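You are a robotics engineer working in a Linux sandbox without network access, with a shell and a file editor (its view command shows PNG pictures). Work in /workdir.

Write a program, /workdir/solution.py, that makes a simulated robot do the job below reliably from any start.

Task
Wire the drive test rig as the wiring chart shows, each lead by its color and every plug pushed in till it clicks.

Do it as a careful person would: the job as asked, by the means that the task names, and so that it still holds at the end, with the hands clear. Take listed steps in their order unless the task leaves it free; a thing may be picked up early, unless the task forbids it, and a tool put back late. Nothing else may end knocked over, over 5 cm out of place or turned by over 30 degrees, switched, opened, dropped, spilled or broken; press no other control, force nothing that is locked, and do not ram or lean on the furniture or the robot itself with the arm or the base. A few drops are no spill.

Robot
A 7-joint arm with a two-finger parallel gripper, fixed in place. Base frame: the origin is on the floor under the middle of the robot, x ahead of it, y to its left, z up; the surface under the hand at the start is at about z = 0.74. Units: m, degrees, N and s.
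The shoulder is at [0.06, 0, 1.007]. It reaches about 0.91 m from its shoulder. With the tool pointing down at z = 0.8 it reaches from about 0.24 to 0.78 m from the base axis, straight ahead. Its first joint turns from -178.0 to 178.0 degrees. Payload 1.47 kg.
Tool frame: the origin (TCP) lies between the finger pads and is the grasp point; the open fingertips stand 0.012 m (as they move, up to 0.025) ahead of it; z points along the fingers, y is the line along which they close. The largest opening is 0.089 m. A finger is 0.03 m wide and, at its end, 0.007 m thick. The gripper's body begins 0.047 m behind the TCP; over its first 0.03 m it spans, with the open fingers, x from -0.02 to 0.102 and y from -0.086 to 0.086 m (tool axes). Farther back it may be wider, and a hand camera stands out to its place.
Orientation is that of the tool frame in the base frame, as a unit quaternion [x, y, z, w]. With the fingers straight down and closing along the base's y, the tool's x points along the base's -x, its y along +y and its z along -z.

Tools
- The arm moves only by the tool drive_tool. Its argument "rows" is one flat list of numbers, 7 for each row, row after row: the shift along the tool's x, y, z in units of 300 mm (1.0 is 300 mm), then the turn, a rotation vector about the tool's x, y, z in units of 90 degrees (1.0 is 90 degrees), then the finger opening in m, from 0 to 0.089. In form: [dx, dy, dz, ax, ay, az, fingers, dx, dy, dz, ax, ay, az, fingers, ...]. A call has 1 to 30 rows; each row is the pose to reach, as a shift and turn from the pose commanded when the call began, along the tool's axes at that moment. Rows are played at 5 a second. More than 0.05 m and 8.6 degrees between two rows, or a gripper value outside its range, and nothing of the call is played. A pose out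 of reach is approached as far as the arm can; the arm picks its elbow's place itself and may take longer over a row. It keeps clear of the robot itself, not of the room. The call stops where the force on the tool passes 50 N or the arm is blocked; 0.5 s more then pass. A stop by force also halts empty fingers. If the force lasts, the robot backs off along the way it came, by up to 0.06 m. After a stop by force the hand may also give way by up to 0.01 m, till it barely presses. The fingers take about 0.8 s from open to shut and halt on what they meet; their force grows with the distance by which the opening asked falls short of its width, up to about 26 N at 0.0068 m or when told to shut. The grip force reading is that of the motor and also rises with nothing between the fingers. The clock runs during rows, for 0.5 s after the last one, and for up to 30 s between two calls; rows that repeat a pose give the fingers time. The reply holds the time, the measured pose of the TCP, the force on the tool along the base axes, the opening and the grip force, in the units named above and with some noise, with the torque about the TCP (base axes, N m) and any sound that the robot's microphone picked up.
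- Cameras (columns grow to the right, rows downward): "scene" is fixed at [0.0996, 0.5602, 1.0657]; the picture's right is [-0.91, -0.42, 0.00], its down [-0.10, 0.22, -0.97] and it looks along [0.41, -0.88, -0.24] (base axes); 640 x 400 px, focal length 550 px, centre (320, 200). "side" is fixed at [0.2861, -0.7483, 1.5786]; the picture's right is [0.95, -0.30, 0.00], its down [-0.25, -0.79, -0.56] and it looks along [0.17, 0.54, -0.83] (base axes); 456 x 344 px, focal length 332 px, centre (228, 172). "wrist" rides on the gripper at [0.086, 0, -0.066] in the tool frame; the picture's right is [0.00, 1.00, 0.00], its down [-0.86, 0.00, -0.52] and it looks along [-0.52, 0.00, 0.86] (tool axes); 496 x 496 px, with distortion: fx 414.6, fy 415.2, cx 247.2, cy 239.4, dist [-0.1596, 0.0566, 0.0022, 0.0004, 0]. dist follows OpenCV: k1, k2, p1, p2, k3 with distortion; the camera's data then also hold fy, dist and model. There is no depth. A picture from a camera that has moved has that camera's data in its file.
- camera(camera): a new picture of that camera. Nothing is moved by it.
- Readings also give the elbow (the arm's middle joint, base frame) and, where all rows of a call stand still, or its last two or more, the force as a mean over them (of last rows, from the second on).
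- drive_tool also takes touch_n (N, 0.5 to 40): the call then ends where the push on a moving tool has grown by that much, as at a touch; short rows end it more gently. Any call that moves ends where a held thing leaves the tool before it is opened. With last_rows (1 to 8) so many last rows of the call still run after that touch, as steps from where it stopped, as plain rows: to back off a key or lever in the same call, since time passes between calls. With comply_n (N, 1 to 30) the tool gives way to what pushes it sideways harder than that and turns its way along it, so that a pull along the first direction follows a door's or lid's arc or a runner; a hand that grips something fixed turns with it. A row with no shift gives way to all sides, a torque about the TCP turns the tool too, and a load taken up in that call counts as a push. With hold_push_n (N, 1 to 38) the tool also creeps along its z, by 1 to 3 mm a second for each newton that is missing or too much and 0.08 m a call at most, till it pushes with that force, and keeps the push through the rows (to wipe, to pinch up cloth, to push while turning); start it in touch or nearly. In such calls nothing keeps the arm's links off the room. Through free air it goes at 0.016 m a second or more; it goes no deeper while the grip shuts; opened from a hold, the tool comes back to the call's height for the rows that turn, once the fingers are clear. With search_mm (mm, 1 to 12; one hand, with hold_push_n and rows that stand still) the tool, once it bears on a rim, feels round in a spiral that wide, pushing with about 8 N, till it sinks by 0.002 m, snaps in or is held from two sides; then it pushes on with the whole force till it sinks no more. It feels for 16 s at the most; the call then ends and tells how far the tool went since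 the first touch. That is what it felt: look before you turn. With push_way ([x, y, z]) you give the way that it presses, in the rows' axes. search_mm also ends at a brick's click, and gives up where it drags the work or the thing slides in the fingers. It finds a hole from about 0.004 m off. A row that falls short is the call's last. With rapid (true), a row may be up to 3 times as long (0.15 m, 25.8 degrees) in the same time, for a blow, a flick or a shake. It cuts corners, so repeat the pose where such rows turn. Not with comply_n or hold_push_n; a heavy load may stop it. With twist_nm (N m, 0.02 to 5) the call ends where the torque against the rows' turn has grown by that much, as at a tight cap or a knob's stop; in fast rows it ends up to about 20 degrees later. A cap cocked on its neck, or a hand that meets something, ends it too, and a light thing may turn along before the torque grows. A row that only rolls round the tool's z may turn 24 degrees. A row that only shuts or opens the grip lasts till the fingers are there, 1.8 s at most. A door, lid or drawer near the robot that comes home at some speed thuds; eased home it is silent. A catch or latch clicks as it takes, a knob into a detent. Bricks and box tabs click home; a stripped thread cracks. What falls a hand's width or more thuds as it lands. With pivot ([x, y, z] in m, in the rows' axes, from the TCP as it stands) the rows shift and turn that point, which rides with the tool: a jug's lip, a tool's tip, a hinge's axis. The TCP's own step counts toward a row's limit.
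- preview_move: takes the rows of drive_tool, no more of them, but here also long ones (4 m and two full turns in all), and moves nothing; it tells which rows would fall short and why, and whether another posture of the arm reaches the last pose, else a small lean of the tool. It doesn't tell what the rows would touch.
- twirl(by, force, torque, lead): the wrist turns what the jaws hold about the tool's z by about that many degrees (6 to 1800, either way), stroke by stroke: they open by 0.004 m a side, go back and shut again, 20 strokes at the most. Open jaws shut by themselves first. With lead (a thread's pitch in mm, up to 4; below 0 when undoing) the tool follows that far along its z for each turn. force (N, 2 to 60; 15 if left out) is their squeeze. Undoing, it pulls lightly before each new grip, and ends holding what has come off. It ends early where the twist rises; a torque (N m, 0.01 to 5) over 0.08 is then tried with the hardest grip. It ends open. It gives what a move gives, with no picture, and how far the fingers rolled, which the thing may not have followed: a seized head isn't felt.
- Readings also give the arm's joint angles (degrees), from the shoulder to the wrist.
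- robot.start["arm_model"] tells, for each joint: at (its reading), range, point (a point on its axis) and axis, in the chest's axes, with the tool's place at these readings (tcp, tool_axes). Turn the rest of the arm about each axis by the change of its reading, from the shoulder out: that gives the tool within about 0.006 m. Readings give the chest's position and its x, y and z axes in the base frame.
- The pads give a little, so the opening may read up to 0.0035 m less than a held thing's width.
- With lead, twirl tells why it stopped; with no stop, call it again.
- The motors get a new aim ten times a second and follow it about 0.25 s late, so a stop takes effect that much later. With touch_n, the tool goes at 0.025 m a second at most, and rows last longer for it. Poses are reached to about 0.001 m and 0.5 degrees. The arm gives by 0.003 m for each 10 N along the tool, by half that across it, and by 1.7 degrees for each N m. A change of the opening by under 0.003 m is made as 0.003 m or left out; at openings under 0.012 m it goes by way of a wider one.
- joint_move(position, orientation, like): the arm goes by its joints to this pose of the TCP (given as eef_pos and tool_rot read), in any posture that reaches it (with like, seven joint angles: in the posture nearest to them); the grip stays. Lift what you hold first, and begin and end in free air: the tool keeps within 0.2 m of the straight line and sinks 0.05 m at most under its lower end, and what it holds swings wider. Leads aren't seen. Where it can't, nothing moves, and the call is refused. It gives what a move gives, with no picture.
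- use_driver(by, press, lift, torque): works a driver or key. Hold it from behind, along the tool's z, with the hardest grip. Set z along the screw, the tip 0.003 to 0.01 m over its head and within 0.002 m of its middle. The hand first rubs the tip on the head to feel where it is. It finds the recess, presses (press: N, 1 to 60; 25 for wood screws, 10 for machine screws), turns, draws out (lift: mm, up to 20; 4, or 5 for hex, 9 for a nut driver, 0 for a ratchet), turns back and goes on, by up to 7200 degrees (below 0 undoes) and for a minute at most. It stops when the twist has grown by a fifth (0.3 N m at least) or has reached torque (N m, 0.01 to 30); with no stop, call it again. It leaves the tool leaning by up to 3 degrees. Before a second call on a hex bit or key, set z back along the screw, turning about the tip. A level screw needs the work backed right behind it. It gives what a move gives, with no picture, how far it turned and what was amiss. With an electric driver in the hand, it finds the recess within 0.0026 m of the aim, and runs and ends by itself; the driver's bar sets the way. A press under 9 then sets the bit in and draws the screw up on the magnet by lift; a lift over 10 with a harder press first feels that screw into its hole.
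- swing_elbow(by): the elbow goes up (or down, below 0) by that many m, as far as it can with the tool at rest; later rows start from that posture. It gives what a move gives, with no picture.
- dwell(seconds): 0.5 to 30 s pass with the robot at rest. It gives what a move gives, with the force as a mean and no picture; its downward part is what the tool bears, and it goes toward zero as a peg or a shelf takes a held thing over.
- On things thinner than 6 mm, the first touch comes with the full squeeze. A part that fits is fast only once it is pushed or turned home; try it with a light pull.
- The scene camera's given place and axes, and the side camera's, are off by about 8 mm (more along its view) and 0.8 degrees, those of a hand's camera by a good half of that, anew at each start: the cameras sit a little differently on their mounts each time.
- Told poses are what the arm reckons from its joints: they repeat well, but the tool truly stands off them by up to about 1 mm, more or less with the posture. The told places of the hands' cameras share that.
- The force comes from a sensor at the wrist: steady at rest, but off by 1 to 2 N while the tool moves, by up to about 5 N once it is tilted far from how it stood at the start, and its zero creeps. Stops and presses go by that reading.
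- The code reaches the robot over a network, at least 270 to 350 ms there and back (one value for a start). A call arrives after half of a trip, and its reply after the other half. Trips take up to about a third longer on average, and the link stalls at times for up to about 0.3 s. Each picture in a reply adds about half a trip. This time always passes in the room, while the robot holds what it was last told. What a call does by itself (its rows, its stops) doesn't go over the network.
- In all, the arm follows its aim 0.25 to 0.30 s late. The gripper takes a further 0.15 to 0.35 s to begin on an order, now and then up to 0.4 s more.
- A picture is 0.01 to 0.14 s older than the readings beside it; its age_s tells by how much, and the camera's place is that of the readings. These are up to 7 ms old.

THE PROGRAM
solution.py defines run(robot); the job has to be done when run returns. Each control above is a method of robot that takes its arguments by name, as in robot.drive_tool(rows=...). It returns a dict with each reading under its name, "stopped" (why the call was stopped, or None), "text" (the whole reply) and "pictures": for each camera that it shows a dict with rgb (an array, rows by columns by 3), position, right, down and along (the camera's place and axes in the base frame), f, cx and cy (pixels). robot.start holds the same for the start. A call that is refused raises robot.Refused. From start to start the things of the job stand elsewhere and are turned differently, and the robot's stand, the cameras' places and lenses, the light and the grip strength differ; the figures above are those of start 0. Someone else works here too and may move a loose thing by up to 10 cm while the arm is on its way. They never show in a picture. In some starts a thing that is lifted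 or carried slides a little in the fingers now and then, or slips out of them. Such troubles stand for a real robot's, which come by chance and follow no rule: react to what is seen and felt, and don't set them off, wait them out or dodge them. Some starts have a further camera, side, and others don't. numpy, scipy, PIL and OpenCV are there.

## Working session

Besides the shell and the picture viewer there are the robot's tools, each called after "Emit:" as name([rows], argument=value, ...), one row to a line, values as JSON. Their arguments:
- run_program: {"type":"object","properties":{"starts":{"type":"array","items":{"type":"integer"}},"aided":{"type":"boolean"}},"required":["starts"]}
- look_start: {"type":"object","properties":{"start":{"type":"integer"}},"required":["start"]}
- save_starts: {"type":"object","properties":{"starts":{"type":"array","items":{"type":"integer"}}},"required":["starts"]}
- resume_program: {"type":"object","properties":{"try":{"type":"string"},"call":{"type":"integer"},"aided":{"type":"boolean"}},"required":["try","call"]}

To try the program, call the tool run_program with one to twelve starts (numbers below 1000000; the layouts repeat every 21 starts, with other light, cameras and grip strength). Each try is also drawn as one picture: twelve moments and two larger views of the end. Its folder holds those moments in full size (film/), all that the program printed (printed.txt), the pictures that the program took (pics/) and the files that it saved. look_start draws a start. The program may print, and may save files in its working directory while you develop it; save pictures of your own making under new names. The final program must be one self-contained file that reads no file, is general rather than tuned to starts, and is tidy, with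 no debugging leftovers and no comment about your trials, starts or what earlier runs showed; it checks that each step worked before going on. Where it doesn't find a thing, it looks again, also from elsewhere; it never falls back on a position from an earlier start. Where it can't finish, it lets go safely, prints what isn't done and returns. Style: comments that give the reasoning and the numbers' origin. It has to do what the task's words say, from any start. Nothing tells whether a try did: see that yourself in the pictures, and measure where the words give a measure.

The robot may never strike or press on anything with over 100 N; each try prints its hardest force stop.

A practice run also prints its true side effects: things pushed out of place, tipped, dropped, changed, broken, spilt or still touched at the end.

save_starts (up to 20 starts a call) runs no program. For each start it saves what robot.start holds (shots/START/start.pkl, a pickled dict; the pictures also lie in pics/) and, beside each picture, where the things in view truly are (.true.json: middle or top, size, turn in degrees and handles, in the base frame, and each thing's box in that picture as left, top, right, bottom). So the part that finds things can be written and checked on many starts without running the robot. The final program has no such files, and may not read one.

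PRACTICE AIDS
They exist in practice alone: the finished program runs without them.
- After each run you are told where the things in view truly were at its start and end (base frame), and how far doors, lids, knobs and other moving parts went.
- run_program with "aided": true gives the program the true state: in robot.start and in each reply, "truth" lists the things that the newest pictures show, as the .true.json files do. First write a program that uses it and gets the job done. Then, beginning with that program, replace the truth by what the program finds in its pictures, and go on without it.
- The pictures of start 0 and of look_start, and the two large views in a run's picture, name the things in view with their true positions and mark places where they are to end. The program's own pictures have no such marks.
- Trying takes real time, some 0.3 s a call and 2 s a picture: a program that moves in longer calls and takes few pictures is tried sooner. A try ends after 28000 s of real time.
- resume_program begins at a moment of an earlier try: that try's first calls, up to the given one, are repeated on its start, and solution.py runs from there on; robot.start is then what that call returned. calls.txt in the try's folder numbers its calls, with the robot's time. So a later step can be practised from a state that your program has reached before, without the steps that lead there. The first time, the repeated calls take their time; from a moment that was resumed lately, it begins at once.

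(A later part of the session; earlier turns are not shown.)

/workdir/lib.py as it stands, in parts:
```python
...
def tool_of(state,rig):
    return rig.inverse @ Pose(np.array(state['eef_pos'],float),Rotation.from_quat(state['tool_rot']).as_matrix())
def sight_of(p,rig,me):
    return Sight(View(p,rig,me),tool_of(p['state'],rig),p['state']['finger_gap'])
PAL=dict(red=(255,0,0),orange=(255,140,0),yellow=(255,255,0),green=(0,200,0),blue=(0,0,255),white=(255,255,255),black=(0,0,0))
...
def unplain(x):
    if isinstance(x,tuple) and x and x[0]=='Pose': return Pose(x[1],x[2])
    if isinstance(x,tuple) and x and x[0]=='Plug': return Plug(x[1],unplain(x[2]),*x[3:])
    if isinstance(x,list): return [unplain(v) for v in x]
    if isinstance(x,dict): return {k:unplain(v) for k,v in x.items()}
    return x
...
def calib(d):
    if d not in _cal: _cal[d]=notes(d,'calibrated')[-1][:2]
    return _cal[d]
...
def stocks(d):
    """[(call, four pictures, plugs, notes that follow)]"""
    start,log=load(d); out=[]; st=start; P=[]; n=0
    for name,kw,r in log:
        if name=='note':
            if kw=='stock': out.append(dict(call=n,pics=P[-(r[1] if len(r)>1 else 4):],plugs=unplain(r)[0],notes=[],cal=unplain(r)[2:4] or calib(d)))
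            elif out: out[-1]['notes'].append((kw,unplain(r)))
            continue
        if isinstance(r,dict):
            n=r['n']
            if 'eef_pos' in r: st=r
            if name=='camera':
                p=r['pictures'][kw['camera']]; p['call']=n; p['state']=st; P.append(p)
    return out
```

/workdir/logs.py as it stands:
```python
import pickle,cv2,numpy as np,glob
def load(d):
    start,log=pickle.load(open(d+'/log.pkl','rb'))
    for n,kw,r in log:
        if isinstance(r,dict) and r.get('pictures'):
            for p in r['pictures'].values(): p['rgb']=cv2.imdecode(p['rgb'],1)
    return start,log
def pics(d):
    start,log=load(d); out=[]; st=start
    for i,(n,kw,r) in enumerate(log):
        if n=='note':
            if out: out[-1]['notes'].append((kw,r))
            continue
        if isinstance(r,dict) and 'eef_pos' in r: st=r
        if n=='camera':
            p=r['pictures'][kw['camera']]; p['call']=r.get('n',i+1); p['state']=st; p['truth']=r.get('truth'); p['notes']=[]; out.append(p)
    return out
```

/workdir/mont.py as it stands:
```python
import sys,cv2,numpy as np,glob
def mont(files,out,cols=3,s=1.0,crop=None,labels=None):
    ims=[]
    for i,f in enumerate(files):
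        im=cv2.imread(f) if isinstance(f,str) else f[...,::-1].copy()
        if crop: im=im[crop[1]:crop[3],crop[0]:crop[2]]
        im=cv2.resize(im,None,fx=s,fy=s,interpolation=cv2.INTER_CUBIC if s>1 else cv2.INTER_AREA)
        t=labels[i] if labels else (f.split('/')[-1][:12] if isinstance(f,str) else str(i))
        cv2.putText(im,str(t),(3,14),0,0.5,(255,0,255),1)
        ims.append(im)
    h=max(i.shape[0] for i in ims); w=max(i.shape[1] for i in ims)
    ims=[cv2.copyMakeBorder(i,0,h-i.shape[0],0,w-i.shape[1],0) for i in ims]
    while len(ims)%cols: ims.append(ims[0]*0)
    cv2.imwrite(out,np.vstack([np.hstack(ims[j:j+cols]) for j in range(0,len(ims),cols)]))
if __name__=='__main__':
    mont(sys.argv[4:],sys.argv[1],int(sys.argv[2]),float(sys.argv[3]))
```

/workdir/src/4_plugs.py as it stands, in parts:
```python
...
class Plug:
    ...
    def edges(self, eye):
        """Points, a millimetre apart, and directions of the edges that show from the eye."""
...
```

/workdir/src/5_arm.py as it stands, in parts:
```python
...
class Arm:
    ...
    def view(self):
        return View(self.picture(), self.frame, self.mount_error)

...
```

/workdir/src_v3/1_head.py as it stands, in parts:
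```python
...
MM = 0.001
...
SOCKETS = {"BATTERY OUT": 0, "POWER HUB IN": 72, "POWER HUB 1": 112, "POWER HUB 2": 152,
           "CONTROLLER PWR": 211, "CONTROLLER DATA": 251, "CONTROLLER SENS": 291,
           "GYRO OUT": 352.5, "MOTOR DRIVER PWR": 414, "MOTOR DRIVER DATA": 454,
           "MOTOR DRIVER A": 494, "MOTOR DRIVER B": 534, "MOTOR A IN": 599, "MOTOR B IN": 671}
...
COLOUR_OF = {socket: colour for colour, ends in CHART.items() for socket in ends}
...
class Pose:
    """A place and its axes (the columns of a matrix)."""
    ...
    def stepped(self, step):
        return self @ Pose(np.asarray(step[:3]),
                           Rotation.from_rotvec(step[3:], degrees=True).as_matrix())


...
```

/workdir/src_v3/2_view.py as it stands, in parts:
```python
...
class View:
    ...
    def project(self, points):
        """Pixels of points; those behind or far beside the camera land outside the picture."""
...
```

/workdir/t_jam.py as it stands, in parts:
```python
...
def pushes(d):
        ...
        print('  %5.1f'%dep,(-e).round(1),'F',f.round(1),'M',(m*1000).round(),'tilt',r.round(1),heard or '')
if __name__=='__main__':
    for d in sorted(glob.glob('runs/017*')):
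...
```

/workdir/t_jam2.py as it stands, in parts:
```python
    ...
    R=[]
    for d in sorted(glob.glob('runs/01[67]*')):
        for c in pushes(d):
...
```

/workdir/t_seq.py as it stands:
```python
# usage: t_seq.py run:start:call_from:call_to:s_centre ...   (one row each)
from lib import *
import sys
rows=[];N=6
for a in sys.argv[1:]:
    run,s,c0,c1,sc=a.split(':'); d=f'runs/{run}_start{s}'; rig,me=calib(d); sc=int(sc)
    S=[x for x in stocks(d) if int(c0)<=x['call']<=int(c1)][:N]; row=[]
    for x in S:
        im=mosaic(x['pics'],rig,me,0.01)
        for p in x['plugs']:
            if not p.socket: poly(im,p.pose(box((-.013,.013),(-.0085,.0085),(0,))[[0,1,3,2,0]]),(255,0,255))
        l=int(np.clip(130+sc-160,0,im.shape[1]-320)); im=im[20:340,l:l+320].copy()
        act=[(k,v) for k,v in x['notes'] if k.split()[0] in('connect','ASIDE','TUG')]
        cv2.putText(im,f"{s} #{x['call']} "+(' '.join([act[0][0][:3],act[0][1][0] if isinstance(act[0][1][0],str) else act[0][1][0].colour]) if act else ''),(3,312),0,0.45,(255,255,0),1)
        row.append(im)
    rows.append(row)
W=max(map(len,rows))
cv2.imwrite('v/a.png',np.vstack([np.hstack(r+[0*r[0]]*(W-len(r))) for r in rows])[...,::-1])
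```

```bash
cd /workdir && cat > t_held2.py <<'EOF'
from lib import *
import sys,os
f='v/helds.pkl'
if not os.path.exists(f):
    H=[]
    for d in sorted(glob.glob('runs/01[67]*')):
        start,log=load(d); st=None; cal=calib(d)
        for name,kw,r in log:
            if name=='note':
                v=unplain(r)
                if kw=='connect': sock=v[0]
                if kw=='take': hold=v[3]
                if kw=='stock' and len(v)>3: cal=v[2:4]
                if kw=='held':
                    p=dict(last); p['rgb']=cv2.imencode('.png',p['rgb'])[1]
                    H.append(dict(d=d,call=st['n'],sock=sock,hold=hold,pic=p,state={k:st[k] for k in('eef_pos','tool_rot','finger_gap')},rig=(cal[0].at,cal[0].axes),me=cal[1],grip=(v[4].at,v[4].axes),step=v[2]))
            elif isinstance(r,dict):
                if 'eef_pos' in r: st=r
                if name=='camera': last=r['pictures']['wrist']
    pickle.dump(H,open(f,'wb'))
H=pickle.load(open(f,'rb'))
def setup(h):
    rig=Pose(*h['rig']); p=dict(h['pic']); p['rgb']=cv2.imdecode(p['rgb'],1); p['state']=h['state']
    s=sight_of(p,rig,h['me']); return s,Plug(COLOUR_OF[h['sock']],tool_of(h['state'],rig)@Pose(*h['grip']))
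if __name__=='__main__':
    ims=[]
    for h in H:
        if (h['d'][-2:],h['call']) in [('21',210),('24',201),('25',320),('27',1001),('27',1305),('27',1395),('33',173),('34',86),('40',85),('40',216),('22',150),('27',831)]:
            s,pl=setup(h); k=3
            im=cv2.resize(s.view.rgb,None,fx=k,fy=k,interpolation=cv2.INTER_CUBIC)
            for pose,col in ((pl.pose,(0,255,255)),(pl.pose.stepped(h['step']),(255,0,255))):
                q=Plug(pl.colour,pose); pts,_=q.edges(s.view.pose.at)
                for u in (s.view.project(pose(pts))+.5)*k-.5: cv2.circle(im,(int(u[0]),int(u[1])),1,col,-1)
            u=(s.view.project(pl.pose.at)*k).astype(int); im=im[u[1]-240:u[1]+240,u[0]-150:u[0]+150].copy()
            cv2.putText(im,'%s #%d lean %d'%(h['d'][-2:],h['call'],h['hold'][0]),(3,15),0,0.5,(255,255,0),1)
            cv2.putText(im,'%.1f %.1f %.1f'%(h['step'][0]/MM,h['step'][2]/MM,-h['step'][4]),(3,32),0,0.5,(255,255,0),1); ims.append(im)
    cv2.imwrite('v/a.png',np.vstack([np.hstack(ims[:6]),np.hstack(ims[6:12])])[...,::-1])
EOF
python t_held2.py
```

```text
(no output)
```

View /workdir/v/a.png

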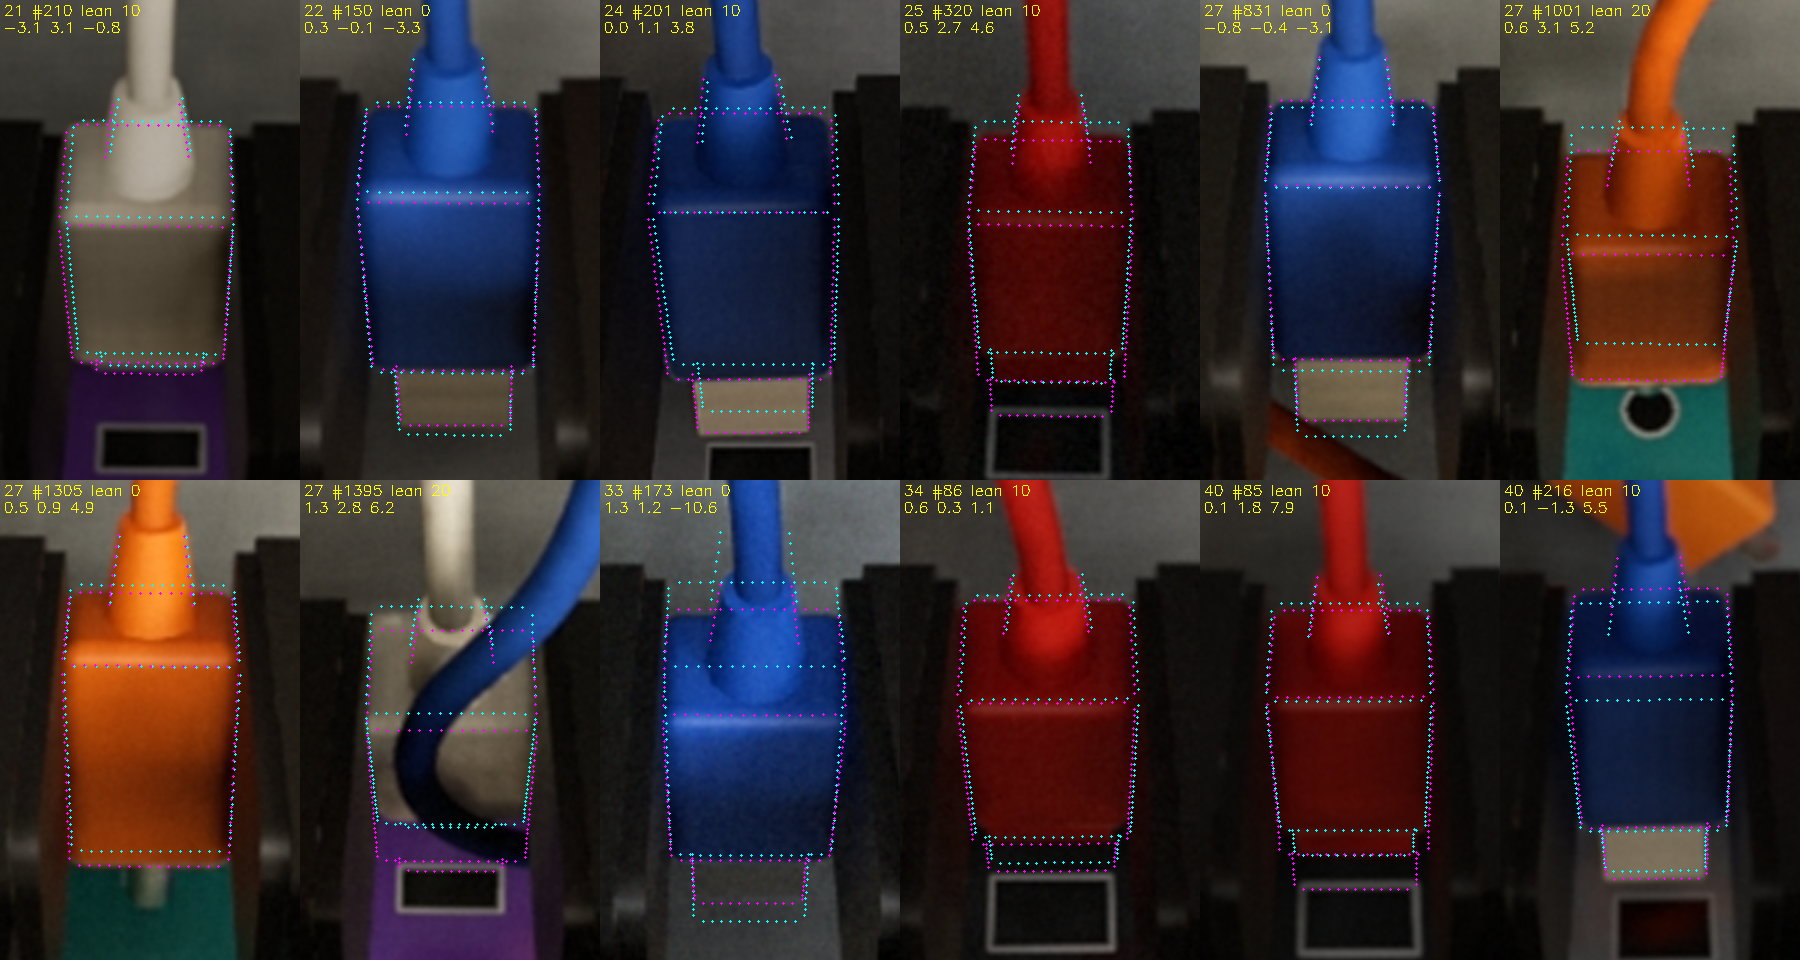

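```bash
cd /workdir && cat > t_jam3.py <<'EOF'
from lib import *
R=pickle.load(open('v/pushes.pkl','rb'))
for s in SOCKETS:
    A=[]
    for r in R:
        if r['sock']!=s or r['blocked']: continue
        rows=r['rows']; k=np.where((rows[:,4]<-3)&(rows[:,4]>-12))[0]
        if not len(k): continue
        F=rows[k,4:7]; y=rows[k,2]-0.15*(F[:,1]-0.15*F[:,0]); z=rows[k,3]-0.2*(F[:,2]+0.3*F[:,0])
        A.append((rows[k,2].mean(),rows[k,3].mean(),F[:,1].mean(),F[:,2].mean(),rows[-1,1],rows[k[0],1]))
    A=np.array(A); print('%-18s'%s,len(A),'y z Fy Fz xend xfirst',np.median(A,0).round(2),'sd',A.std(0).round(1))
for r in R:
    if r['sock']=='BATTERY OUT': print(r['d'][5:],r['hold'],r['rows'][2:6,1:4].round(1).tolist(),'B'*r['blocked'])
EOF
python t_jam3.py
```

```text
BATTERY OUT        6 y z Fy Fz xend xfirst [ 0.06 -0.17 -2.8   2.13  0.45 -7.5 ] sd [0.2 0.2 1.5 1.2 0.5 0.5]
POWER HUB IN       12 y z Fy Fz xend xfirst [ 0.37 -0.21 -1.87  1.71  0.4  -6.87] sd [0.2 0.2 0.9 1.2 0.5 0.7]
POWER HUB 1        12 y z Fy Fz xend xfirst [ 0.21 -0.35 -2.    1.84  0.52 -6.79] sd [0.1 0.2 1.1 0.9 0.7 0.6]
POWER HUB 2        12 y z Fy Fz xend xfirst [ 0.2   0.1  -1.66  2.55  0.5  -7.05] sd [0.2 0.4 1.2 1.4 0.5 0.5]
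CONTROLLER PWR     12 y z Fy Fz xend xfirst [ 0.14 -0.26 -1.34  1.72  0.3  -7.01] sd [0.2 0.3 0.9 1.1 2.7 2.4]
CONTROLLER DATA    11 y z Fy Fz xend xfirst [ 0.21 -0.25 -0.43  1.13  0.42 -9.28] sd [0.1 0.3 0.5 1.3 0.9 0.9]
CONTROLLER SENS    13 y z Fy Fz xend xfirst [ 0.29  0.25 -0.97  3.05  0.15 -7.54] sd [0.1 0.3 0.7 0.8 0.4 0.8]
GYRO OUT           13 y z Fy Fz xend xfirst [ 0.27  0.01 -0.24  3.27  0.1  -7.06] sd [0.2 0.3 0.9 0.7 0.3 0.7]
MOTOR DRIVER PWR   14 y z Fy Fz xend xfirst [ 0.11 -0.04  0.02  2.82  0.55 -6.56] sd [0.2 1.1 0.9 1.7 0.9 1.2]
MOTOR DRIVER DATA  12 y z Fy Fz xend xfirst [ 0.05 -0.36  0.11  2.57  0.64 -9.16] sd [0.2 0.2 0.8 1.  0.4 0.9]
MOTOR DRIVER A     13 y z Fy Fz xend xfirst [-0.01  0.09  0.2   2.96  0.28 -6.98] sd [0.1 0.7 0.6 1.1 0.4 0.8]
MOTOR DRIVER B     12 y z Fy Fz xend xfirst [ 0.01 -0.28  0.43  2.57  0.55 -6.38] sd [0.2 0.2 0.8 0.9 0.6 0.9]
MOTOR A IN         13 y z Fy Fz xend xfirst [-0.35 -0.07  0.65  2.37  0.4  -6.4 ] sd [0.3 0.2 1.2 0.9 0.4 0.8]
MOTOR B IN         12 y z Fy Fz xend xfirst [-0.23 -0.27  0.91  0.82  0.43 -6.61] sd [0.3 0.2 0.6 1.2 0.6 0.7]
017_start21 [0, 0.005] [[-9.0, -0.1, 0.3], [-7.2, 0.1, -0.2], [-6.1, -0.3, -0.0], [-4.7, -0.2, -0.1]] 
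017_start22 [0, 0.002] [[-9.3, 0.0, -0.3], [-7.8, 0.4, -0.7], [-7.2, 0.1, -0.6], [-5.4, -0.1, -0.7]] 
017_start24 [0, 0.002] [[-8.9, 0.1, 0.1], [-7.5, 0.3, -0.4], [-6.4, 0.1, -0.6], [-6.2, 0.1, -0.6]] B
017_start25 [10, 0.002] [[-9.6, -0.1, -0.6], [-8.3, 0.2, -0.3], [-6.5, 0.0, -0.2], [-5.5, 0.2, -0.2]] 
017_start29 [10, 0.002] [[-9.7, -0.2, -0.2], [-7.6, 0.3, -0.3], [-7.5, 0.3, -0.2], [-7.1, 0.3, -0.3]] B
017_start32 [0, 0.002] [[-9.1, -0.5, 0.3], [-7.1, 0.1, -0.3], [-6.4, -0.1, -0.3], [-6.0, -0.1, -0.3]] B
017_start33 [0, 0.002] [[-9.3, -0.1, -0.3], [-7.8, -0.0, -0.1], [-7.4, 0.2, 0.0], [-7.1, -0.1, -0.1]] 
017_start34 [10, 0.002] [[-10.1, 0.4, 0.6], [-7.2, -0.6, 0.9], [-6.1, -0.2, 0.9], [-4.8, -0.2, 1.2]] B
017_start37 [10, 0.002] [[-9.0, -0.5, 0.8], [-7.8, 0.2, -0.1], [-6.9, 0.0, -0.1], [-6.6, -0.1, -0.0]] 
017_start38 [0, 0.002] [[-9.6, -0.3, -0.0], [-7.8, 0.0, -0.4], [-7.5, -0.1, -0.2], [-7.4, -0.3, -0.2]] B
017_start40 [10, 0.002] [[-8.8, -0.2, -0.3], [-7.4, 0.3, -0.3], [-6.9, 0.5, -0.4], [-6.8, 0.5, -0.3]] 
```

```bash
cd /workdir && grep -h "MISSING" runs/01[67]*/loud.txt | awk '{print $2,$3,$4}' | sort | uniq -c; grep -h -o "the commanded pos.*" runs/017_start29/log.txt | head -2; python - <<'EOF'
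from lib import *
start,log=load('runs/017_start29')
for n,k,r in log:
    if isinstance(r,dict) and r.get('n') in (504,508): print(r['text'][:700]); print()
EOF
cp -r src src_v4
```

```text
      1 MISSING False [blue]
      1 MISSING False [orange,
     17 MISSING False [orange]
      1 MISSING True [blue]
      1 MISSING True [orange,
     17 MISSING True [orange]
the commanded pos 
time_s: 933.3
eef_pos: [0.4597, -0.0617, 0.7684]
tool_rot: [-0.25, 0.968, -0.002, 0.001]
ft_force: [3.0, 0.3, 0.1]
ft_torque: [0.02, 0.12, 0.0]
finger_gap: 0.0
grasp_force: 22.5
joint angles: [68.6, 42.1, -74.9, 137.9, 60.4, 47.9, 100.1]
elbow: [0.183, 0.174, 1.215]
joints allow a turn about the tool's z of: [80.0, -310.0]
chest position: [0.0001, -0.0001, 1.0071]
chest axes: [[1.0, 0.0, 0.0], [0.0, 1.0, 0.0], [0.0, 0.0, 1.0]]
stopped in row 12: the force on the tool changed by as much as was asked; the commanded pose now lies on the row's line, as far along as the tool got

time_s: 939.5
eef_pos: [0.4042, -0.157, 1.0464]
tool_rot: [0.001, 0.996, 0.0, -0.086]
ft_force: [1.3, -0.3, 0.1]
ft_torque: [0.05, 0.19, 0.0]
finger_gap: 0.0887
grasp_force: 0.0
joint angles: [72.2, 40.9, -117.0, 113.4, 27.9, 94.3, 126.9]
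elbow: [0.1578, 0.1512, 1.2439]
joints allow a turn about the tool's z of: [90.0, -330.0]
chest position: [0.0001, -0.0001, 1.0071]
chest axes: [[1.0, 0.0, 0.0], [0.0, 1.0, 0.0], [0.0, 0.0, 1.0]]
heard: pop
```

```bash
cd /workdir && grep -v "MISSING\|TUG red" runs/017_start27/loud.txt | cut -c1-120 | sed -E 's/ p-?[0-9.]+ r-?[0-9.]+//g' | head -30; grep MISSING runs/017_start27/loud.txt | cut -d' ' -f1 | tr '\n' ' '; python t_seq.py 017:27:560:800:300 017:27:800:1010:300 017:27:1010:1330:300
```

```text
#617 TUG orange<[-131.7 -328.     6.5] y-10.0>0.92 <[-231.4 -275.    26.3] y-68.0> 1.425 [0. 0. 0.]
#701 TUG white<[ -59.7 -229.     6.5] y40.0>0.85 <[ -87.  -250.8   26.3] y36.0> 0.758 [0. 0. 0.] [-4
#804 TUG blue<[ -93.6 -364.6    6.5] y40.0>0.71 <[-130.4 -393.8   26.3] y36.0> 1.179 [0. 0. 0.] [-45
#845 BLOCKED CONTROLLER DATA 0 [-0.55  0.12 -0.19] 0.017 32.592
#848 FELT CONTROLLER DATA 4 [ 3.45  0.33 -0.2 ] <[ -20.4 -250.6   63.7] y-0.2>
#853 BLOCKED CONTROLLER DATA 4 [-0.3   0.07 -0.48] 0.017 30.160
#856 FELT CONTROLLER DATA 7 [ 3.78 -0.04 -0.39] <[ -20.3 -251.4   63.3] y0.4>
#861 BLOCKED CONTROLLER DATA 7 [-0.39  0.09 -0.38] 0.017 30.676
#862 TROUBLE the plug did not go in
#879 TUG blue<[ -37.5 -277.     6.5] y40.0>0.78 <[-104.8 -325.3   26.3] y33.0> 1.724 [0. 0. 0.] [-45
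#882 TROUBLE something lay in the fingers' way
#897 TUG blue<[ -37.2 -277.     6.5] y40.0>0.79 <[-114.5 -332.    26.3] y32.0> 1.919 [-6.36 10.18  8
#900 TROUBLE something lay in the fingers' way
#915 TUG blue<[ -37.5 -278.5    6.5] y40.0>0.80 <[-111.9 -337.1   26.3] y33.0> 2.333 [-6.54 10.06  8
#918 TROUBLE something lay in the fingers' way
#933 TUG blue<[ -37.2 -279.7    6.5] y40.0>0.78 <[ -90.  -327.    26.3] y34.5> 2.503 [12.36  8.49  0
#942 POP
#952 DOUBT CONTROLLER SENS 0.0
#952 OUT CONTROLLER SENS [[-0.18 -0.04  0.31]]
#952 DOUBT MOTOR DRIVER PWR 0.0
#952 OUT MOTOR DRIVER PWR []
#952 DOUBT GYRO OUT 0.0
#952 OUT GYRO OUT []
#957 TROUBLE something lay in the fingers' way
#977 TROUBLE the fingers shut to 17.7 mm, not on the plug's sides
#1008 BLOCKED MOTOR DRIVER PWR 0 [-9.04 -0.14 -0.23] 0.017 15.266
#1011 FELT MOTOR DRIVER PWR 4 [-0.83  0.27 -6.47] <[ -31.6 -414.2   59.7] y0.2>
#1019 BLOCKED MOTOR DRIVER PWR 4 [ -0.22  -0.19 -12.01] 0.017 30.724
#1022 FELT MOTOR DRIVER PWR 7 [ 2.01 -1.05  4.33] <[ -28.8 -415.4   70.4] y0.4>
#1030 BLOCKED MOTOR DRIVER PWR 7 [ 3.84 -1.87 -2.69] 0.017 33.622
#720 #735 
```

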